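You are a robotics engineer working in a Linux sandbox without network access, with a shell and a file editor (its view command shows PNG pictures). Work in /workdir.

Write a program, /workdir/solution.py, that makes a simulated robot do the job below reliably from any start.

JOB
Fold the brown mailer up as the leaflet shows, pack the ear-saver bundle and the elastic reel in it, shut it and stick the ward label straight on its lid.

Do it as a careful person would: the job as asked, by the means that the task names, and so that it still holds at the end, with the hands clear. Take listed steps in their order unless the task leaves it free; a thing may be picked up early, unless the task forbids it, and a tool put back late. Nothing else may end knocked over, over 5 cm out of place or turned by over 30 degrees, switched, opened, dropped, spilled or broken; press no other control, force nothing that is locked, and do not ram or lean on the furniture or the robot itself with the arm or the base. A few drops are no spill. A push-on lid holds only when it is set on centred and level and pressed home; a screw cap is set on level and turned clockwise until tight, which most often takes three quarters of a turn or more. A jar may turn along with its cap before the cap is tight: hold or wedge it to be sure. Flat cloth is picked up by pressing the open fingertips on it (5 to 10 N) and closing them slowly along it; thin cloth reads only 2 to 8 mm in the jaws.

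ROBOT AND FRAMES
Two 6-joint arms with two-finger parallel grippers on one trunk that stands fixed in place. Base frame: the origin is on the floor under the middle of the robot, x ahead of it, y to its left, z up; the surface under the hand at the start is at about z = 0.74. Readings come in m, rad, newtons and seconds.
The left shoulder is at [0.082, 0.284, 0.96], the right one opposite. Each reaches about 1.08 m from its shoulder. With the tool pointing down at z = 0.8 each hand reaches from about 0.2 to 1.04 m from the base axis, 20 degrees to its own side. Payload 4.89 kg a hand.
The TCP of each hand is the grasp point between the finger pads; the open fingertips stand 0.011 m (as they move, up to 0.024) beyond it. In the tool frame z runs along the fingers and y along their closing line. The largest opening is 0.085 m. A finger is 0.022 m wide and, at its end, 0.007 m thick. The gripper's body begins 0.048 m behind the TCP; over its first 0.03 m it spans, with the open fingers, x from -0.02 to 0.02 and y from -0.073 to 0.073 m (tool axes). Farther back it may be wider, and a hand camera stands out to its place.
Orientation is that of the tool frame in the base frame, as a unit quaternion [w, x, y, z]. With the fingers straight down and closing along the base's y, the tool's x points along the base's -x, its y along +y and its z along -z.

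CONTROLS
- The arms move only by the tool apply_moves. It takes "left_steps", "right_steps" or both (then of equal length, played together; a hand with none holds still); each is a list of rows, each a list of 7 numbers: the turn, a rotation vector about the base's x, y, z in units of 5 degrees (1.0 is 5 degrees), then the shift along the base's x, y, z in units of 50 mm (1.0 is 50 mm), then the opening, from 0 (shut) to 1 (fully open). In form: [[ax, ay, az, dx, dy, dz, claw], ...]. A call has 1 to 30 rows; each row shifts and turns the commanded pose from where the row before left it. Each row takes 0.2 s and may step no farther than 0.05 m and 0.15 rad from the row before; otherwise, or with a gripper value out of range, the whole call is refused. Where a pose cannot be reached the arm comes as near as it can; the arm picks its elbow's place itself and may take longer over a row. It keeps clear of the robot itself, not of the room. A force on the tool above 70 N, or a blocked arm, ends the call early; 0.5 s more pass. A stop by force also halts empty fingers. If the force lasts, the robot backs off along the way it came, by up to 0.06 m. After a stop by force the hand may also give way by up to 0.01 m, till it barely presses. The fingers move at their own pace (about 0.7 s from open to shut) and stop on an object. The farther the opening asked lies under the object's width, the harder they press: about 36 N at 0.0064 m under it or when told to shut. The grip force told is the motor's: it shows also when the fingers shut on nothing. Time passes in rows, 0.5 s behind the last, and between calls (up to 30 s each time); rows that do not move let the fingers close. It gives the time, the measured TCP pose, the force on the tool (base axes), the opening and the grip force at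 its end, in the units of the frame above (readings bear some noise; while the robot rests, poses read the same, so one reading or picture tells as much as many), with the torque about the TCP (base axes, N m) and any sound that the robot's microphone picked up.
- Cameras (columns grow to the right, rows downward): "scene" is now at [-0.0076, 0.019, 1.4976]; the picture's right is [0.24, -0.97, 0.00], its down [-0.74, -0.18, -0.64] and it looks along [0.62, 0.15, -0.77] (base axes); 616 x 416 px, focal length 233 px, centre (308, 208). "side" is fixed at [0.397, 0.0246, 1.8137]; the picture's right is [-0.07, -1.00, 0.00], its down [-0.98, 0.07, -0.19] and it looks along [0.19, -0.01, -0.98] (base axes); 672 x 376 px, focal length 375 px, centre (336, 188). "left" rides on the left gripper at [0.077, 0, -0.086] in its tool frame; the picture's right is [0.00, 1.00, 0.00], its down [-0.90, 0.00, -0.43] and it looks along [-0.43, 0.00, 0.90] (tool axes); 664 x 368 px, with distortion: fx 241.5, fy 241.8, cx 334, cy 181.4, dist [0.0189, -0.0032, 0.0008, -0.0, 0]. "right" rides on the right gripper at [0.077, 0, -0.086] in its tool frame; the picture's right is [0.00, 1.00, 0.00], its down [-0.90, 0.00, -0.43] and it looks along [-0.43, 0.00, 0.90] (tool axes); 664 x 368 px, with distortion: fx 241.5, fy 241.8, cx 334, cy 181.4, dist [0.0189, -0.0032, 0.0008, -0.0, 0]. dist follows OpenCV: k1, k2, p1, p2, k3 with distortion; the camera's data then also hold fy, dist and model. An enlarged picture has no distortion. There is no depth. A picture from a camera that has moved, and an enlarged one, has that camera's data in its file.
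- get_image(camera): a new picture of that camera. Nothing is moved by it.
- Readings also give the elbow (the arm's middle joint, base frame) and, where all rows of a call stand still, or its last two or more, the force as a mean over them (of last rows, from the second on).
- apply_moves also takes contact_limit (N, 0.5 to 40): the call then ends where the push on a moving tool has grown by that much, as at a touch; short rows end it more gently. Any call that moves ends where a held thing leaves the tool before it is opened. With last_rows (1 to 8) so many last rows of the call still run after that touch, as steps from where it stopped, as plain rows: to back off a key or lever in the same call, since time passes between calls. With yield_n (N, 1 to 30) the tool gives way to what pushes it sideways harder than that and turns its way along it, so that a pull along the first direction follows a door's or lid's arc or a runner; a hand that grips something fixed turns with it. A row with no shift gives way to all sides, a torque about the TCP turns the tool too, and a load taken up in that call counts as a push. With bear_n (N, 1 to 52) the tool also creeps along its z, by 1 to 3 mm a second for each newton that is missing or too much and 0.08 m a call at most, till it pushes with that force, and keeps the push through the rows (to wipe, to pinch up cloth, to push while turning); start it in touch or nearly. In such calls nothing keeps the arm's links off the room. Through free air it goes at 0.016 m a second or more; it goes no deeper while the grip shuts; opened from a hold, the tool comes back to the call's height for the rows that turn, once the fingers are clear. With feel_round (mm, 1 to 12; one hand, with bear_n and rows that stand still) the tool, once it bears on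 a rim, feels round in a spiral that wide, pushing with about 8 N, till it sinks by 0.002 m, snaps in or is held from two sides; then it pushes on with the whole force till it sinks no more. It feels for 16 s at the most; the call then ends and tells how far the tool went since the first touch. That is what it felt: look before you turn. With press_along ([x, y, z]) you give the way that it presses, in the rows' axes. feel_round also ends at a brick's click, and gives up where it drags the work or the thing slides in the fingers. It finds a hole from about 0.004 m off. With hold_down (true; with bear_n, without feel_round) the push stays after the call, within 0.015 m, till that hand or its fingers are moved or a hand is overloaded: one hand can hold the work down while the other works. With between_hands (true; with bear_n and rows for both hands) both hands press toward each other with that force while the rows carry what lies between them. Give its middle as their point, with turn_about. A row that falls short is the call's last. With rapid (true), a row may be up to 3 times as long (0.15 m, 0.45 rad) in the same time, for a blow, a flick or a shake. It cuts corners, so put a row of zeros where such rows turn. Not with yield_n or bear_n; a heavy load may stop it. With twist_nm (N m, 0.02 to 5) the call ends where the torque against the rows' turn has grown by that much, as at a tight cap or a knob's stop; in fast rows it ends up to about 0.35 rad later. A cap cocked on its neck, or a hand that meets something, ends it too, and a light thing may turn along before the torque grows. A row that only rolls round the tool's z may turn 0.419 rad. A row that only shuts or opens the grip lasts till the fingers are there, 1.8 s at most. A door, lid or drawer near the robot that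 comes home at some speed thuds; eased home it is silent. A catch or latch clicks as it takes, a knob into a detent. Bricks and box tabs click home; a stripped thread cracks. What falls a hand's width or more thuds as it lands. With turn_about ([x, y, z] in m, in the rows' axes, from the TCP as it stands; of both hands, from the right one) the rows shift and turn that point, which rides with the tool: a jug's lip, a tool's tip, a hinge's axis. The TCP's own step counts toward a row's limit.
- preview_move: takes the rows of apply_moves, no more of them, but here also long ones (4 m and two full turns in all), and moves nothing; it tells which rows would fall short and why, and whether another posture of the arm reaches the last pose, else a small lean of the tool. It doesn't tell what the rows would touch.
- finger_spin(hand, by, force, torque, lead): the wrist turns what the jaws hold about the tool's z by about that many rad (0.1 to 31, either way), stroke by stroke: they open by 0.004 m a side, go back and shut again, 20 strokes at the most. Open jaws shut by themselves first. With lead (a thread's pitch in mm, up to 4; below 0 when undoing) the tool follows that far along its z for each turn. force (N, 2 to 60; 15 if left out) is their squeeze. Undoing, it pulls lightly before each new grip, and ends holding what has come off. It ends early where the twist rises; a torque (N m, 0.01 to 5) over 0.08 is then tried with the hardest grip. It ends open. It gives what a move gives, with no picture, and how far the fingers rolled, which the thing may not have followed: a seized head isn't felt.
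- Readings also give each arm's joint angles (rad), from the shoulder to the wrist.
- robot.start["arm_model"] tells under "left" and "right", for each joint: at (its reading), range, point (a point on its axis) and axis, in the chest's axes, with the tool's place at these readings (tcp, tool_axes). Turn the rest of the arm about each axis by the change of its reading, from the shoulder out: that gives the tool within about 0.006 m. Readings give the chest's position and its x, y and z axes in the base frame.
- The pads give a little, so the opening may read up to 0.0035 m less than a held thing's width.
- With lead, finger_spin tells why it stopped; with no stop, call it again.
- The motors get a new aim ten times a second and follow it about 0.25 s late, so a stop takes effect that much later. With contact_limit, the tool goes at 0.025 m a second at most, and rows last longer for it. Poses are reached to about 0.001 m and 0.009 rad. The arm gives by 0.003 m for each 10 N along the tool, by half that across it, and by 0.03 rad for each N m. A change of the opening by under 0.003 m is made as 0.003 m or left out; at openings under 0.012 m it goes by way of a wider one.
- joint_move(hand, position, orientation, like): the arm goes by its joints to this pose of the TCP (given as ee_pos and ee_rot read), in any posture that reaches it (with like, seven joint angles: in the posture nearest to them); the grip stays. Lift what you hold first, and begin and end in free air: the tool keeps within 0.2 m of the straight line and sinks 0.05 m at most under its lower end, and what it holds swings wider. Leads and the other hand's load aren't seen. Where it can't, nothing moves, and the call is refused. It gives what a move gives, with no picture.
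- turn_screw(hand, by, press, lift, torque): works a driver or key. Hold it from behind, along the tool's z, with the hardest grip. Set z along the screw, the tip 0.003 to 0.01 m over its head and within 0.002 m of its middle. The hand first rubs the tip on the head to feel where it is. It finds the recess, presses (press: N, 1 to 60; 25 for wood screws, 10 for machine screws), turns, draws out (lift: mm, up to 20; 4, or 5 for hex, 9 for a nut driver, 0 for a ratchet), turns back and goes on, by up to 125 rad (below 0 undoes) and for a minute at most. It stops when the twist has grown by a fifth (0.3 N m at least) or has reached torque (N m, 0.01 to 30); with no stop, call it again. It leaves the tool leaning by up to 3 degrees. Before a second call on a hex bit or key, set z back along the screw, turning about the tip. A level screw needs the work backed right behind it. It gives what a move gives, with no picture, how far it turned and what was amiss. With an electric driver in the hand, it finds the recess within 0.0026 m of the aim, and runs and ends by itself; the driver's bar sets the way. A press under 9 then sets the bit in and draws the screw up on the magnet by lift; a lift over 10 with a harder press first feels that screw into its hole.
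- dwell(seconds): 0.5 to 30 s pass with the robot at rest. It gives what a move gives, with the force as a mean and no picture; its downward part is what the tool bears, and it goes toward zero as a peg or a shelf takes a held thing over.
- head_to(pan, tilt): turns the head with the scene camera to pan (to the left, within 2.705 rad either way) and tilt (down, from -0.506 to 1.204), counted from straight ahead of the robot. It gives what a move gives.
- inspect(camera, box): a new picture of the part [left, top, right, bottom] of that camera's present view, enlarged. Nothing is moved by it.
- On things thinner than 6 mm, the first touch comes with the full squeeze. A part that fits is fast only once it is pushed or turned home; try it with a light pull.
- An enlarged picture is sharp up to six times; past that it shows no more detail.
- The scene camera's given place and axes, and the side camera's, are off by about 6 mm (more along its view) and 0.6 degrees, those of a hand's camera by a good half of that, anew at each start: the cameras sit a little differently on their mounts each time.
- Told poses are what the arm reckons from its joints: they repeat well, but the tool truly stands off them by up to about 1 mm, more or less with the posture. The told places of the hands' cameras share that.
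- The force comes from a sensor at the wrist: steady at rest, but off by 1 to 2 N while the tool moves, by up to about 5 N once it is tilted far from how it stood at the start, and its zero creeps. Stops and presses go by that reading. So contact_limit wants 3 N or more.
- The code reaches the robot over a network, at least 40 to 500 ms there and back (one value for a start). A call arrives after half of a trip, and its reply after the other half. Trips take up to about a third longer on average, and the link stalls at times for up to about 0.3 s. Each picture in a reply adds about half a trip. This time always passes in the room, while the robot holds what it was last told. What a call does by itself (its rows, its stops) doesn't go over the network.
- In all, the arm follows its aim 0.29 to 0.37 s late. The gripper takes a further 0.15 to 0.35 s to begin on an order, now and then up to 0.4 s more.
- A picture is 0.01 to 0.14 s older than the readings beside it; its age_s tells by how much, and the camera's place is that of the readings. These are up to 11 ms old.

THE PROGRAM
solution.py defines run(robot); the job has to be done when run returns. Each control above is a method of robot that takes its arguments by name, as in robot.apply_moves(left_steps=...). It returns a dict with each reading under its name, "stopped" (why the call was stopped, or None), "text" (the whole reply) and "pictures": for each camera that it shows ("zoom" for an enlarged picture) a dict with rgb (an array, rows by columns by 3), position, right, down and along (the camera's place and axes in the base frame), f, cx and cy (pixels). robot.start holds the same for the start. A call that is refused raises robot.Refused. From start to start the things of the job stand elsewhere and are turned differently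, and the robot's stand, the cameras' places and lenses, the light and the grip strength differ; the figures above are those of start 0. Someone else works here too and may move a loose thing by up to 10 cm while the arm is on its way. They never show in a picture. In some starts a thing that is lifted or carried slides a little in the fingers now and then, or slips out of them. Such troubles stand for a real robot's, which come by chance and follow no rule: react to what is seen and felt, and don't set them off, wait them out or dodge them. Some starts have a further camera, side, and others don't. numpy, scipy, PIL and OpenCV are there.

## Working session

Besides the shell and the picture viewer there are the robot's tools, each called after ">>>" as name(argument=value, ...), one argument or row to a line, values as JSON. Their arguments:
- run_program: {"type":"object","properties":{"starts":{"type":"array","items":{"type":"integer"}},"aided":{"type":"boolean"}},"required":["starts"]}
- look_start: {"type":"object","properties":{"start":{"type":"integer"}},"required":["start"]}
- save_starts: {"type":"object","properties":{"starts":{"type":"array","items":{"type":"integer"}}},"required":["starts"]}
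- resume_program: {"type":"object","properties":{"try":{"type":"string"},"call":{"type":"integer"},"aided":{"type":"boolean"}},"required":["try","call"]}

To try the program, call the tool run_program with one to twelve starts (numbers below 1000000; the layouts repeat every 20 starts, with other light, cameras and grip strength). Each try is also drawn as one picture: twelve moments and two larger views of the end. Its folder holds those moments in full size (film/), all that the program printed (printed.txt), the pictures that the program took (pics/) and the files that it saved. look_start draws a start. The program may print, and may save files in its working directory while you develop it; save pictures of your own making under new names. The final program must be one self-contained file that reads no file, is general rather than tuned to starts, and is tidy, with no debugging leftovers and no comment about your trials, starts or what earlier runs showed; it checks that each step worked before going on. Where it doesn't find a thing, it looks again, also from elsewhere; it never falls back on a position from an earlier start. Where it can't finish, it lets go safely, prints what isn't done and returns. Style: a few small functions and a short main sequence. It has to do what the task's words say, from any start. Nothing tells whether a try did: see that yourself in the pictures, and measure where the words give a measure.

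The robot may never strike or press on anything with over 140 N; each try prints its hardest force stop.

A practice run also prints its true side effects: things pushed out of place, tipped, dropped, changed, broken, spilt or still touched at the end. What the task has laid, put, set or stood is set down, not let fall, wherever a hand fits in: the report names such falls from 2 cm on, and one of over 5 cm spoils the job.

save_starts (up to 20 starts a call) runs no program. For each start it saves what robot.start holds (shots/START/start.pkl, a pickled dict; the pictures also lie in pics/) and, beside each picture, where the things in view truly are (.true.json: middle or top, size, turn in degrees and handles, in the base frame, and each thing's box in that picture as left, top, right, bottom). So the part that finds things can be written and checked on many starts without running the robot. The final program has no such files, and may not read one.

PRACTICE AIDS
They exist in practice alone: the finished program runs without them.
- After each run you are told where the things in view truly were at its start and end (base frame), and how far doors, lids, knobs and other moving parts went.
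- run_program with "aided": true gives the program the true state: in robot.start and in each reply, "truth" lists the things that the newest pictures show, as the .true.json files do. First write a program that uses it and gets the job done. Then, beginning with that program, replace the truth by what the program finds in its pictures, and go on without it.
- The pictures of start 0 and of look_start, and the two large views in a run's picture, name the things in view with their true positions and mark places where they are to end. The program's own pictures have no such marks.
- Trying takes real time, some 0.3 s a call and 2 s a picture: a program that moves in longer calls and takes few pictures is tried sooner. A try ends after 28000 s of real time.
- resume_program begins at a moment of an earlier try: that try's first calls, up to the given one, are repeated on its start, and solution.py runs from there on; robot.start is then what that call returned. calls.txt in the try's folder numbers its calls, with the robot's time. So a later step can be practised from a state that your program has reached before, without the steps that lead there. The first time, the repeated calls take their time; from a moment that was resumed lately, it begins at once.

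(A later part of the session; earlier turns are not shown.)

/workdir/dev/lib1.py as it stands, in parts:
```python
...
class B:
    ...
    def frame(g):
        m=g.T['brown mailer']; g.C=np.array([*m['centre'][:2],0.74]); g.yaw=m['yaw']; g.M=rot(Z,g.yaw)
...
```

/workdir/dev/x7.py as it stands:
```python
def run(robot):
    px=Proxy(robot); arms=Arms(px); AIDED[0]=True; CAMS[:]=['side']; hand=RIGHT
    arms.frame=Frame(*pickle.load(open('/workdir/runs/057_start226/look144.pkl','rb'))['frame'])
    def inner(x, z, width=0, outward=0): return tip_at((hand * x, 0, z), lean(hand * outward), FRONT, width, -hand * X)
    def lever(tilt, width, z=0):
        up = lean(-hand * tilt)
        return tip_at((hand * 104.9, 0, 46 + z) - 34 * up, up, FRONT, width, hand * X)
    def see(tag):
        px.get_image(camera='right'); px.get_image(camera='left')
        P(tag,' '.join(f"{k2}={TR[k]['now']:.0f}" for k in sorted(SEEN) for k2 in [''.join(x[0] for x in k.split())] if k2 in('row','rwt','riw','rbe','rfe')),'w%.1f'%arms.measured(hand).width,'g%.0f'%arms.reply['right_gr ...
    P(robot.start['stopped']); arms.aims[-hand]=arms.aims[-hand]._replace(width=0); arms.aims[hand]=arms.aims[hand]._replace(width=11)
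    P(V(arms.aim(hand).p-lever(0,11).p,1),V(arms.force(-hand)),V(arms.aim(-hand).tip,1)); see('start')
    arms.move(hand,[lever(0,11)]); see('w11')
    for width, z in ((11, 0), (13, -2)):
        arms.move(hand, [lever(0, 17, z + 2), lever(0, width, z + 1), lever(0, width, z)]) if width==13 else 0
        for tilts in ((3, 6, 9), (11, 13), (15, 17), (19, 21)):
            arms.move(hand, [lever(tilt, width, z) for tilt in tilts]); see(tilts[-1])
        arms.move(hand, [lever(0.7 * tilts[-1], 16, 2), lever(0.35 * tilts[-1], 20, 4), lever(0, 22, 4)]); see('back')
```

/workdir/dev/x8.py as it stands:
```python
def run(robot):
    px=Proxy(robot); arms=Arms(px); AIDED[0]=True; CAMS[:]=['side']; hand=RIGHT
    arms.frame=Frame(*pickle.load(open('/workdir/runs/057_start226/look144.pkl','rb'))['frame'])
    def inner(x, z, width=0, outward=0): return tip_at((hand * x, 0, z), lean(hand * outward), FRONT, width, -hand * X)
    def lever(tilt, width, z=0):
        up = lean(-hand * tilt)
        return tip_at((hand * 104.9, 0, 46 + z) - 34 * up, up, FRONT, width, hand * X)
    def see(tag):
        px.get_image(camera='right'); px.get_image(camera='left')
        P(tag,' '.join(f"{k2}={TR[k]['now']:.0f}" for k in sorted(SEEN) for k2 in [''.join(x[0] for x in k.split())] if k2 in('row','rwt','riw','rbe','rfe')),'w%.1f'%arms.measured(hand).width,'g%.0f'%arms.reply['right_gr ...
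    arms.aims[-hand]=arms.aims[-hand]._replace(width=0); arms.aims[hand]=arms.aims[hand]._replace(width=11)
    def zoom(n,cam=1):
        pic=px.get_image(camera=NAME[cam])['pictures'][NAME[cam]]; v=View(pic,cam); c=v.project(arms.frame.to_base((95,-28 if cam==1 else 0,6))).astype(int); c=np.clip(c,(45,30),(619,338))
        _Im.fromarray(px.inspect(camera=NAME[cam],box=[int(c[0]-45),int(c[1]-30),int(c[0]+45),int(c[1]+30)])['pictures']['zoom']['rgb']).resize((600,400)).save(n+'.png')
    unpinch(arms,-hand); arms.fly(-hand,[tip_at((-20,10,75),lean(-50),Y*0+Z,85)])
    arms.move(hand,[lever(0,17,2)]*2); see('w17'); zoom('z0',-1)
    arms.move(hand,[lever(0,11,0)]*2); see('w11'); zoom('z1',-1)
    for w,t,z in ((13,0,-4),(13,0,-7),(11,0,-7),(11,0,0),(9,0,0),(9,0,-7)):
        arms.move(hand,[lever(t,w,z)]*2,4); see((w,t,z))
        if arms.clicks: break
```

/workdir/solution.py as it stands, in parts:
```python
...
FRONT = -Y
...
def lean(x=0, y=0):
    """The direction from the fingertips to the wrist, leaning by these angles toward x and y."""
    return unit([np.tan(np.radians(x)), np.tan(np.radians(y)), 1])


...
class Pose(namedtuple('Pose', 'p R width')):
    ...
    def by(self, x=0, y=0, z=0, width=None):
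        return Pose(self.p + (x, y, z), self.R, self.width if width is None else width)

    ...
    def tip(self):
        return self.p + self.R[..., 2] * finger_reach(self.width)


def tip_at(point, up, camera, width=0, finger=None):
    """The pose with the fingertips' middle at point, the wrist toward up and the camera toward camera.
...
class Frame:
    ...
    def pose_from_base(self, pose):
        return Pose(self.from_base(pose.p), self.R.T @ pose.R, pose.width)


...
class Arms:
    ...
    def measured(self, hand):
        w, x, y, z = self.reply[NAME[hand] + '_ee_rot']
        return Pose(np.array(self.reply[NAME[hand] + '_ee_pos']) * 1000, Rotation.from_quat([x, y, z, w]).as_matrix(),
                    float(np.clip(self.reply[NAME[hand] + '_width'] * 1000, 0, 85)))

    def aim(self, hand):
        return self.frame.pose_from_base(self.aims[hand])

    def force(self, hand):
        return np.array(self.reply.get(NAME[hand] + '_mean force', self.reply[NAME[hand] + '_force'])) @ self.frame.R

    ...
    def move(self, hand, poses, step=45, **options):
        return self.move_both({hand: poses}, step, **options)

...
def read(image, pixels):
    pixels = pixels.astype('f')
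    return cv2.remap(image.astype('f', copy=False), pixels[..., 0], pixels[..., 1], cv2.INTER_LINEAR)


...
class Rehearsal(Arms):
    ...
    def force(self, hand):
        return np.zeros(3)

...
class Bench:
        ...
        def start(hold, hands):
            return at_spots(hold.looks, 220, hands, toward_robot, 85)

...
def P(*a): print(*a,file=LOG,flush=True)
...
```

>>> resume_program(
  try="057_start226",
  call=161,
  aided=true,
)

```text
start 226: the program ran to its end; ended at 405 s after 31 calls; force stops 0; side effects: sp mailer right side is still touched; sp mailer right inner is still touched; sp mailer lid is still touched; picture: runs/060_start226/film.png
truly, at the start (base frame, m): brown mailer middle [0.487, -0.344, 0.741], turned -83.0 degrees; ear-saver bundle middle [0.702, -0.015, 0.749], turned -1.0 degrees; brown mailer inside top [0.491, -0.343, 0.743], turned -83.0 degrees; elastic reel middle [0.577, -0.093, 0.749], turned 73.0 degrees; ward label middle [0.564, -0.657, 0.815], turned -111.0 degrees; brown mailer right front ear middle [0.416, -0.478, 0.741], turned to -0.0 degrees (shut 90.0, open 0.0); brown mailer right outer wall middle [0.503, -0.478, 0.741], turned to -0.0 degrees (shut 90.0, open 0.0); brown mailer right wall top middle [0.508, -0.512, 0.741], turned to 0.0 degrees (shut 90.0, open 0.0); brown mailer left inner wall middle [0.463, -0.141, 0.741], turned to 0.0 degrees (shut 90.0, open 0.0); brown mailer right inner wall middle [0.512, -0.546, 0.741], turned to 0.0 degrees (shut 90.0, open 0.0); brown mailer front wall middle [0.4, -0.354, 0.741], turned to 0.0 degrees (shut 90.0, open 0.0); brown mailer left wall top middle [0.467, -0.175, 0.741], turned to 0.0 degrees (shut 90.0, open 0.0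); brown mailer right back ear middle [0.588, -0.457, 0.741], turned to 0.0 degrees (shut 90.0, open 0.0); brown mailer left outer wall middle [0.471, -0.21, 0.741], turned to -0.0 degrees (shut 90.0, open 0.0); brown mailer left back ear middle [0.558, -0.209, 0.741], turned to 0.0 degrees (shut 90.0, open 0.0); brown mailer back wall middle [0.575, -0.333, 0.741], turned to -0.0 degrees (shut 90.0, open 0.0)
truly, at the end (base frame, m): brown mailer middle [0.44, -0.287, 0.743], turned -87.0 degrees; ear-saver bundle middle [0.702, -0.015, 0.749], turned -1.0 degrees; brown mailer inside top [0.444, -0.286, 0.744], turned -87.0 degrees; elastic reel middle [0.585, -0.094, 0.749], turned 73.0 degrees; ward label middle [0.564, -0.657, 0.815], turned -111.0 degrees; brown mailer right outer wall middle [0.446, -0.39, 0.774], turned to 90.0 degrees (shut 90.0, open 0.0); brown mailer right inner wall middle [0.446, -0.383, 0.777], turned to 110.1 degrees (shut 90.0, open 0.0); brown mailer right front ear middle [0.414, -0.388, 0.774], turned to 89.6 degrees (shut 90.0, open 0.0); brown mailer right back ear middle [0.479, -0.385, 0.773], turned to 89.6 degrees (shut 90.0, open 0.0); brown mailer right wall top middle [0.447, -0.386, 0.807], turned to 69.9 degrees (shut 90.0, open 0.0); brown mailer left wall top middle [0.435, -0.186, 0.806], turned to 89.0 degrees (shut 90.0, open 0.0); brown mailer front wall middle [0.383, -0.29, 0.775], turned to 89.1 degrees (shut 90.0, open 0.0); brown mailer left inner wall middle [0.435, -0.19, 0.775], turned to 90.3 degrees (shut 90.0, open 0.0); brown mailer back wall middle [0.499, -0.283, 0.773], turned to 86.9 degrees (shut 90.0, open 0.0); brown mailer lid middle [0.509, -0.283, 0.859], turned to -3.7 degrees (shut 90.0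, open 0.0); brown mailer left outer wall middle [0.434, -0.183, 0.774], turned to 89.5 degrees (shut 90.0, open 0.0)
truly, parts that move: brown mailer right front ear turns from 90 (shut) to 0 (open) degrees: -0 at the start, -0 to 89.6 on the way, 89.6 at the end; brown mailer right outer wall turns from 90 (shut) to 0 (open) degrees: -0 at the start, -0 to 90 on the way, 90 at the end; brown mailer right wall top turns from 90 (shut) to 0 (open) degrees: 0 at the start, 0 to 69.9 on the way, 69.9 at the end; brown mailer left inner wall turns from 90 (shut) to 0 (open) degrees: 0 at the start, 0 to 90.3 on the way, 90.3 at the end; brown mailer right inner wall turns from 90 (shut) to 0 (open) degrees: 0 at the start, 0 to 111.4 on the way, 110.1 at the end; brown mailer front wall turns from 90 (shut) to 0 (open) degrees: 0 at the start, 0 to 89.4 on the way, 89.1 at the end; brown mailer left wall top turns from 90 (shut) to 0 (open) degrees: 0 at the start, 0 to 90.2 on the way, 89 at the end; brown mailer right back ear turns from 90 (shut) to 0 (open) degrees: 0 at the start, 0 to 89.6 on the way, 89.6 at the end
```

```bash
cd /workdir; cat runs/060*/log.txt | sed 's/err.*//' | cut -c1-260; python -c "
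from PIL import Image; import numpy as np,glob
Image.fromarray((np.hstack([np.array(Image.open(f)) for f in sorted(glob.glob('runs/060*/z?.png'))])*1.5).clip(0,255).astype('u1')).save('/tmp/a.png')"
```

```text
w17 rbe=90 rfe=90 riw=106 row=90 rwt=68 w17.5 g1 [-1 0 0] 
w11 rbe=90 rfe=90 riw=111 row=90 rwt=69 w11.3 g13 [-1 2 3] 
(13, 0, -4) rbe=90 rfe=90 riw=110 row=90 rwt=69 w13.3 g2 [-1 -0 2] 
(13, 0, -7) rbe=90 rfe=90 riw=110 row=90 rwt=69 w13.7 g2 [-0 0 3] 
(11, 0, -7) rbe=90 rfe=90 riw=111 row=90 rwt=69 w12.5 g5 [-0 0 1] 
(11, 0, 0) rbe=90 rfe=90 riw=111 row=90 rwt=69 w12.1 g5 [-0 -0 -1] 
(9, 0, 0) rbe=90 rfe=90 riw=110 row=90 rwt=70 w11.3 g13 [-2 1 -1] 
(9, 0, -7) rbe=90 rfe=90 riw=110 row=90 rwt=70 w11.3 g10 [-1 2 4] 
```

View /tmp/a.png

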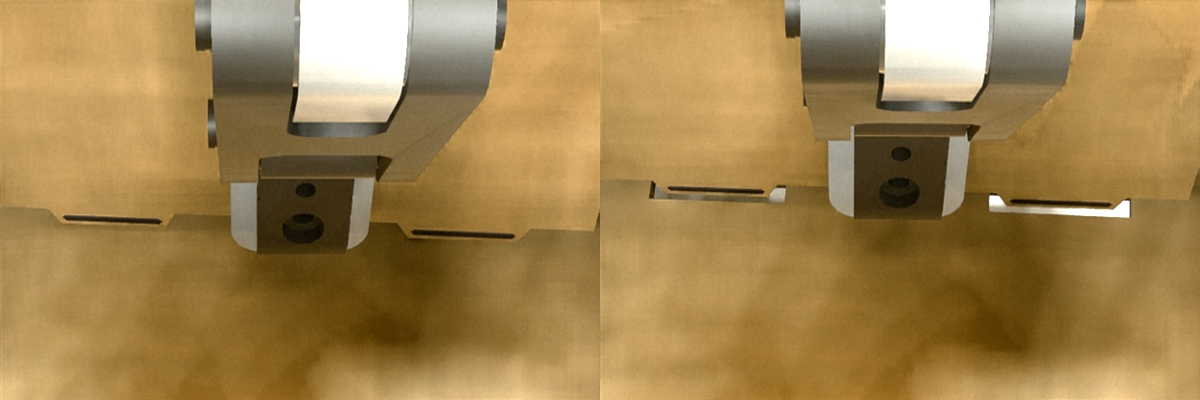

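```bash
cd /workdir/dev; python - <<'E'
s=open('x7.py').read()
s=s[:s.index("    P(robot.start['stopped'])")]+'''    arms.aims[-hand]=arms.aims[-hand]._replace(width=0); arms.aims[hand]=arms.aims[hand]._replace(width=11)
    arms.move(-hand,[arms.aim(-hand).by(z=-5.5)],4)
    def palm(pitch,z,w): return tip_at((hand*100,0.75*pitch,z),lean(0,-pitch),FRONT,w)
    arms.move(hand,[palm(0,20,18),palm(0,24,18),palm(33,26,18)],10); see('pitched')
    for z in (26,22,19,16,13,10,7):
        arms.move(hand,[palm(33,z,12)]*2,4); see((z,round(arms.frame.pose_from_base(arms.measured(hand)).tip[2],1)))
        if arms.force(hand)[2]>28: break
    arms.move(hand,[palm(33,26,12),palm(33,26,24),palm(0,40,30),palm(0,80,30)],10); see('end')
'''
open('x8.py','w').write(s)
E
./mkd; cat x8.py >> ../solution.py
```

```text
(no output)
```

>>> resume_program(
  try="057_start226",
  call=161,
  aided=true,
)

```text
start 226: the program ran to its end; ended at 398 s after 28 calls; force stops 0; side effects: sp mailer right inner is still touched; sp mailer left side is still touched; sp mailer left inner is still touched; picture: runs/061_start226/film.png
truly, at the start (base frame, m): brown mailer middle [0.487, -0.344, 0.741], turned -83.0 degrees; ear-saver bundle middle [0.702, -0.015, 0.749], turned -1.0 degrees; brown mailer inside top [0.491, -0.343, 0.743], turned -83.0 degrees; elastic reel middle [0.577, -0.093, 0.749], turned 73.0 degrees; ward label middle [0.564, -0.657, 0.815], turned -111.0 degrees; brown mailer right front ear middle [0.416, -0.478, 0.741], turned to -0.0 degrees (shut 90.0, open 0.0); brown mailer right outer wall middle [0.503, -0.478, 0.741], turned to -0.0 degrees (shut 90.0, open 0.0); brown mailer right wall top middle [0.508, -0.512, 0.741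], turned to 0.0 degrees (shut 90.0, open 0.0); brown mailer left inner wall middle [0.463, -0.141, 0.741], turned to 0.0 degrees (shut 90.0, open 0.0); brown mailer right inner wall middle [0.512, -0.546, 0.741], turned to 0.0 degrees (shut 90.0, open 0.0); brown mailer front wall middle [0.4, -0.354, 0.741], turned to 0.0 degrees (shut 90.0, open 0.0); brown mailer left wall top middle [0.467, -0.175, 0.741], turned to 0.0 degrees (shut 90.0, open 0.0); brown mailer right back ear middle [0.588, -0.457, 0.741], turned to 0.0 degrees (shut 90.0, open 0.0); brown mailer left outer wall middle [0.471, -0.21, 0.741], turned to -0.0 degrees (shut 90.0, open 0.0); brown mailer left back ear middle [0.558, -0.209, 0.741], turned to 0.0 degrees (shut 90.0, open 0.0); brown mailer back wall middle [0.575, -0.333, 0.741], turned to -0.0 degrees (shut 90.0, open 0.0)
truly, at the end (base frame, m): brown mailer middle [0.428, -0.289, 0.741], turned -81.0 degrees; ear-saver bundle middle [0.702, -0.015, 0.749], turned -1.0 degrees; brown mailer inside top [0.432, -0.288, 0.743], turned -81.0 degrees; elastic reel middle [0.585, -0.094, 0.749], turned 73.0 degrees; ward label middle [0.564, -0.657, 0.815], turned -111.0 degrees; brown mailer left wall top middle [0.413, -0.19, 0.804], turned to 90.3 degrees (shut 90.0, open 0.0); brown mailer left inner wall middle [0.414, -0.193, 0.773], turned to 90.2 degrees (shut 90.0, open 0.0); brown mailer left outer wall middle [0.413, -0.186, 0.773], turned to 89.8 degrees (shut 90.0, open 0.0); brown mailer right inner wall middle [0.444, -0.391, 0.811], turned to 65.1 degrees (shut 90.0, open 0.0); brown mailer left front ear middle [0.382, -0.195, 0.772], turned to 89.5 degrees (shut 90.0, open 0.0); brown mailer left back ear middle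 [0.445, -0.185, 0.772], turned to 89.5 degrees (shut 90.0, open 0.0); brown mailer right wall top middle [0.449, -0.421, 0.8], turned to 38.9 degrees (shut 90.0, open 0.0); brown mailer right lid wing middle [0.505, -0.394, 0.86], turned to 0.5 degrees (shut 90.0, open 0.0); brown mailer right outer wall middle [0.446, -0.406, 0.769], turned to 60.4 degrees (shut 90.0, open 0.0); brown mailer right front ear middle [0.412, -0.393, 0.772], turned to 87.0 degrees (shut 90.0, open 0.0); brown mailer right back ear middle [0.476, -0.384, 0.772], turned to 86.4 degrees (shut 90.0, open 0.0)
truly, parts that move: brown mailer right front ear turns from 90 (shut) to 0 (open) degrees: -0 at the start, -0 to 89.5 on the way, 87 at the end; brown mailer right outer wall turns from 90 (shut) to 0 (open) degrees: -0 at the start, -0 to 89.9 on the way, 60.4 at the end; brown mailer right wall top turns from 90 (shut) to 0 (open) degrees: 0 at the start, 0 to 69.8 on the way, 38.9 at the end; brown mailer left inner wall turns from 90 (shut) to 0 (open) degrees: 0 at the start, 0 to 90.3 on the way, 90.2 at the end; brown mailer right inner wall turns from 90 (shut) to 0 (open) degrees: 0 at the start, 0 to 109.4 on the way, 65.1 at the end; brown mailer front wall turns from 90 (shut) to 0 (open) degrees: 0 at the start, 0 to 0 on the way, 0 at the end; brown mailer left wall top turns from 90 (shut) to 0 (open) degrees: 0 at the start, 0 to 90.3 on the way, 90.3 at the end; brown mailer right back ear turns from 90 (shut) to 0 (open) degrees: 0 at the start, 0 to 89.5 on the way, 86.4 at the end
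```

```bash
cd /workdir; cat runs/061*/log.txt | sed 's/np.float64//' | cut -c1-160
```

```text
pitched rbe=90 rfe=90 riw=109 row=90 rwt=70 w18.3 g0 [-3 1 -0] err[-1.1 -1.8 0.1]
(26, (25.7)) rbe=90 rfe=90 riw=109 row=90 rwt=70 w12.5 g0 [-3 0 -0] err[-1.1 -1.8 0.1]
(22, (21.7)) rbe=90 rfe=90 riw=109 row=90 rwt=70 w12.5 g0 [-2 1 -0] err[-1.1 -1.8 0.1]
(19, (18.7)) rbe=90 rfe=90 riw=109 row=90 rwt=70 w12.5 g0 [-3 1 0] err[-1.1 -1.8 0.1]
(16, (15.6)) rbe=90 rfe=90 riw=109 row=90 rwt=70 w12.5 g0 [-2 1 -0] err[-1.1 -1.8 0.1]
(13, (13.0)) rbe=90 rfe=90 riw=109 row=90 rwt=70 w12.5 g0 [-3 0 0] err[-1.1 -1.8 0.1]
(10, (10.8)) rbe=90 rfe=90 riw=109 row=90 rwt=69 w12.5 g0 [-2 -0 3] err[-1.1 -1.8 0.1]
(7, (9.8)) rbe=90 rfe=90 riw=109 row=90 rwt=70 w12.5 g0 [-2 1 11] err[-1.1 -1.8 0.1]
end rbe=86 rfe=87 riw=65 row=60 rwt=39 w30.4 g0 [-1 -1 1] err[-1.9 -0.7 0.1]
```

```bash
cd /workdir/dev; wc -l p*.py w.py; cat mkd; cat lq; cat p0_base.py
```

```text
  253 p0_base.py
  304 p1_view.py
  486 p2_moves.py
  197 p3_plan.py
  301 p4_bench.py
  201 p5_job.py
   82 w.py
 1824 total
#!/bin/bash
# dev build: all parts + wrapper; extra python lines as args
cd /workdir/dev; cat p0_base.py p1_view.py p2_moves.py p3_plan.py p4_bench.py p5_job.py w.py > ../solution.py; for l in "$@"; do echo "$l" >> ../solution.py; done; python -m py_compile ../solution.py
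#!/usr/bin/env python3
import sys,glob,re,os
R='/workdir/runs/'; n=int(sys.argv[1]) if len(sys.argv)>1 else max(int(d[:3]) for d in os.listdir(R) if d[:3].isdigit())
for d in sorted(glob.glob(R+'%03d_*'%n)):
    out=[]; dr=0
    for l in open(d+'/log.txt'):
        L=l; l=' '.join(l.split()); e=re.search(r'err\[(\S+) (\S+) (\S+)\]',l); q=re.search(r' q(\d\.\d+)',l)
        big=e and (max(abs(float(e[1])),abs(float(e[2])))>4.5 or abs(float(e[3]))>2.5) and out
        if '  drag ' in L: out.append('d'); continue
        if l.startswith('=='): out.append('|%s:%s'%(l.split()[1],l.split()[3])); last=l; continue
        if 'heard' in l: out.append('c%d'%l.count('click') if 'click' in l else l); continue
        if 'left the tool' in l: continue
        if ' room ' in l: out.append(l.split('room',1)[1].replace(', ',',')); continue
        if re.search('FAIL|STOP|NOT SEEN|carried|label|end |NOTE',l) or (any(o[0]=='|' for o in out) and (big or (q and float(q[1])<0.5))): out.append('\n  '+l[:230])
    print(os.path.basename(d),*out)
"""Fold a roll-end mailer, pack it, shut it and label it, with two arms.

Lengths are in mm and angles in degrees. Most moves are written in the mailer's frame: the origin lies under
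the middle of its floor, x runs to its right along the front wall, y toward the lid and z up from the table.
"""
import re
from collections import namedtuple
from contextlib import suppress
from itertools import permutations, product

import cv2
import numpy as np
from scipy import ndimage, optimize
from scipy.spatial.transform import Rotation

LEFT, RIGHT = -1, 1
NAME = {LEFT: 'left', RIGHT: 'right'}
X, Y, Z = np.eye(3)
FRONT = -Y
TABLE = 740


class Failed(Exception):
    """A step did not work."""


# ---------------------------------------------------------------- geometry

def cos_sin(angle):
    return np.cos(np.radians(angle)), np.sin(np.radians(angle))


def unit(v):
    v = np.asarray(v, float)
    return v / np.linalg.norm(v, axis=-1, keepdims=True)


def turn(axis, angle):
    return Rotation.from_rotvec(np.multiply.outer(np.radians(angle), unit(axis))).as_matrix()


def wrap(angle, period=360):
    return (angle + period / 2) % period - period / 2


def lean(x=0, y=0):
    """The direction from the fingertips to the wrist, leaning by these angles toward x and y."""
    return unit([np.tan(np.radians(x)), np.tan(np.radians(y)), 1])


def finger_reach(width):
    """How far the fingertips stand beyond the TCP at this opening."""
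    return np.sqrt(57.5 ** 2 - (width / 2 - 5.7) ** 2) - 33.2


class Pose(namedtuple('Pose', 'p R width')):
    """The TCP's place, the tool's axes and the opening of a hand."""

    def by(self, x=0, y=0, z=0, width=None):
        return Pose(self.p + (x, y, z), self.R, self.width if width is None else width)

    def above(self, height, width=None):
        return self.by(z=max(0, height - self.tip[2]), width=width)

    @property
    def tip(self):
        return self.p + self.R[..., 2] * finger_reach(self.width)


def tip_at(point, up, camera, width=0, finger=None):
    """The pose with the fingertips' middle at point, the wrist toward up and the camera toward camera.

    With finger, a direction, point is the inner edge of the fingertip on that side."""
    z = -unit(up)
    x = unit(camera - z * np.dot(camera, z))
    y = np.cross(z, x)
    aside = 0 if finger is None else np.sign(y @ finger) * width / 2
    return Pose(np.asarray(point, float) - z * finger_reach(width) - y * aside, np.c_[x, y, z], width)


def touching(point, normal, up, camera=FRONT, gap=0):
    """The pose with the shut fingertips against a face that has this point and normal."""
    R = tip_at(point, up, camera).R
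    return tip_at(point + normal * (np.abs(normal @ R[:, :2]) @ (11, 6.5) + gap), up, camera)


class Frame:
    """A place and a turn on the table."""

    def __init__(self, x, y, yaw):
        self.origin, self.yaw, self.R = np.array([x, y, TABLE], float), yaw, turn(Z, yaw)

    @property
    def place(self):
        return np.array([*self.origin[:2], self.yaw])

    def to_base(self, points):
        return self.origin + np.asarray(points, float) @ self.R.T

    def from_base(self, points):
        return (points - self.origin) @ self.R

    def pose_to_base(self, pose):
        return Pose(self.to_base(pose.p), self.R @ pose.R, pose.width)

    def pose_from_base(self, pose):
        return Pose(self.from_base(pose.p), self.R.T @ pose.R, pose.width)


# ---------------------------------------------------------------- the arms

UPPER_ARM, FOREARM, WRIST_ASIDE, WRIST_LINK, WRIST_TO_TCP = 425, 392, 134, 100, 242
Posture = namedtuple('Posture', 'balls radii span roll')


def posture(hand, shoulder, p, R):
    """The arm for TCP poses in the base frame: balls that cover it, the span from its shoulder to its
    wrist and the angle of its last joint."""
    z = R[..., 2]
    wrist = p - WRIST_TO_TCP * z
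    flat = (wrist - shoulder)[..., :2]
    aside = np.arcsin(np.minimum(1, WRIST_ASIDE / np.linalg.norm(flat, axis=-1)))
    pan = np.arctan2(flat[..., 1], flat[..., 0]) - hand * aside
    out = np.stack([np.cos(pan), np.sin(pan), 0 * pan], -1)
    inward = hand * np.cross(Z, out)
    link = unit(np.cross(z, np.cross(Z, out)))
    end = wrist - WRIST_LINK * link - WRIST_ASIDE * inward
    span = np.linalg.norm(end - shoulder, axis=-1)
    along = unit(end - shoulder)
    part = np.clip((UPPER_ARM ** 2 - FOREARM ** 2 + span ** 2) / (2 * span), -UPPER_ARM, UPPER_ARM)[..., None]
    elbow = shoulder + part * along + np.sqrt(UPPER_ARM ** 2 - part ** 2) * np.cross(along, np.cross(Z, out))
    roll = np.degrees(np.arctan2(-(R[..., 1] * link).sum(-1), -(R[..., 0] * link).sum(-1)))
    rods = [(p - 30 * z - 42 * R[..., 1], p - 30 * z + 42 * R[..., 1], 3, 20),
            (p - 64 * z - 45 * R[..., 1], p - 64 * z + 45 * R[..., 1], 2, 22),
            (p - 96 * z + 80 * R[..., 0], p, 1, 28),
            (p - 105 * z, wrist - 25 * z, 4, 42),
            (end + WRIST_ASIDE * inward - 25 * link, end - 20 * inward, 3, 45),
            (end, elbow, 7, 45),
            (elbow + 138 * inward, shoulder + 138 * inward, 7, 62),
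            (shoulder + 0 * p, shoulder - 120 * Z + 0 * p, 2, 70)]
    balls = [a + (b - a) * t for a, b, n, _ in rods for t in np.linspace(0, 1, n)]
    return Posture(np.stack(balls, -2).astype('f'), np.array([r for *_, n, r in rods for _ in range(n)], 'f'), span, roll)


def gap_between(balls, radii, others, other_radii):
    squares = (balls ** 2).sum(-1)[..., None] + (others ** 2).sum(-1)[..., None, :] - 2 * balls @ np.swapaxes(others, -1, -2)
    return (np.sqrt(np.abs(squares)) - (radii[:, None] + other_radii)).min((-2, -1))


class Arms:
    """Moves the hands through poses given in the present frame."""

    def __init__(self, robot):
        self.robot, self.reply, self.clicks = robot, robot.start, 0
        self.frame = Frame(0, 0, 0)
        chest = np.array(robot.start['chest position'])
        self.shoulder = {h: (chest + robot.start['arm_model'][NAME[h]]['point'][0]) * 1000 for h in NAME}
        self.aims = {h: self.measured(h) for h in NAME}

    def measured(self, hand):
        w, x, y, z = self.reply[NAME[hand] + '_ee_rot']
        return Pose(np.array(self.reply[NAME[hand] + '_ee_pos']) * 1000, Rotation.from_quat([x, y, z, w]).as_matrix(),
                    float(np.clip(self.reply[NAME[hand] + '_width'] * 1000, 0, 85)))

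    def aim(self, hand):
        return self.frame.pose_from_base(self.aims[hand])

    def force(self, hand):
        return np.array(self.reply.get(NAME[hand] + '_mean force', self.reply[NAME[hand] + '_force'])) @ self.frame.R

    def roll(self, hand, pose):
        pose = self.frame.pose_to_base(pose)
        return posture(hand, self.shoulder[hand], pose.p, pose.R).roll

    def settle(self, hand):
        self.aims[hand] = self.measured(hand)._replace(width=self.aims[hand].width)

    def wait(self, seconds):
        self.reply = self.robot.dwell(seconds=seconds)

    def rows(self, hand, path):
        return [[*map(float, Rotation.from_matrix(b.R @ a.R.T).as_rotvec(degrees=True) / 5),
                 *map(float, (b.p - a.p) / 50), float(b.width / 85)] for a, b in zip([self.aims[hand]] + path, path)]

    def interpolate(self, ways, step):
        """Equally long paths from the hands' aims through their poses, by at most step a row."""
        paths = {h: [self.aims[h]] for h in ways}
        for hand, path in paths.items():
            for b in ways[hand]:
                a = path[-1]
                spin = Rotation.from_matrix(b.R @ a.R.T).as_rotvec()
                count = np.ceil(max(0.1, np.linalg.norm(b.p - a.p) / step, np.linalg.norm(spin) / 0.14) - 1e-6)
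                path += [Pose(a.p + (b.p - a.p) * t, Rotation.from_rotvec(spin * t).as_matrix() @ a.R, b.width)
                         for t in np.arange(1, count + 1) / count]
        count = max(map(len, paths.values()))
        return {h: path[1:] + path[-1:] * (count - len(path)) for h, path in paths.items()}

    def play(self, paths, **options):
        """Runs the paths. Returns whether a touch ended them early."""
        while any(paths.values()):
            part = {h: path[:30] for h, path in paths.items()}
            self.reply = self.robot.apply_moves(**{NAME[h] + '_steps': self.rows(h, part[h]) for h in part}, **options)
            self.clicks += sum(line.count('click') for line in self.reply['text'].splitlines() if 'heard' in line)
            self.aims.update({h: part[h][-1] for h in part})
            stopped = self.reply['stopped'] or ''
            if not stopped and all(np.linalg.norm(self.measured(h).p - self.aims[h].p) < 30 for h in part):
                paths = {h: path[30:] for h, path in paths.items()}
                continue
            row = int(re.search(r'row (\d+)|$', stopped)[1] or 1)
            rest = {h: paths.get(h, [])[row:] or [self.aims[h]] for h in NAME}
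            for hand in NAME if stopped else part:
                self.settle(hand)
            if 'left the tool' in stopped:
                paths = self.interpolate(rest, 45)
            elif 'contact_limit' in options and stopped:
                return True
            else:
                raise Failed('an arm did not get there: ' + (stopped or 'out of reach'))
        return False

    def move_both(self, ways, step=45, **options):
        ways = {h: [self.frame.pose_to_base(pose) for pose in poses] for h, poses in ways.items()}
        return self.play(self.interpolate(ways, step), **options)

    def move(self, hand, poses, step=45, **options):
        return self.move_both({hand: poses}, step, **options)

    def fly_both(self, ways, step=45):
        """A move through free air, after which the hands' aims are where they stand."""
        self.move_both(ways, step)
        for hand in ways:
            self.settle(hand)

    def fly(self, hand, poses, step=45):
        self.fly_both({hand: poses}, step)

    def travel(self, goals, height, bend=0):
        """Hands rise to this height and go to their goals from above, without winding a wrist past its stop.
        The way bends away from the shoulder by bend."""
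        ways = {}
        for hand, goal in goals.items():
            start, over = self.aim(hand).above(height), goal.above(height)
            ways[hand] = [start]
            for t in (0.25, 0.5, 0.75):
                point = (1 - t) * start.tip + t * over.tip
                point += 4 * t * (1 - t) * bend * unit((point - self.frame.from_base(self.shoulder[hand])) * (1, 1, 0))
                pose = tip_at(point, -(1 - t) * start.R[:, 2] - t * over.R[:, 2], start.R[:, 0], goal.width)
                unwind = self.roll(hand, pose) - (1 - t) * self.roll(hand, start) - t * self.roll(hand, over)
                ways[hand].append(pose._replace(R=pose.R @ turn(Z, unwind)))
            ways[hand] += [over, goal]
        self.fly_both(ways)
```

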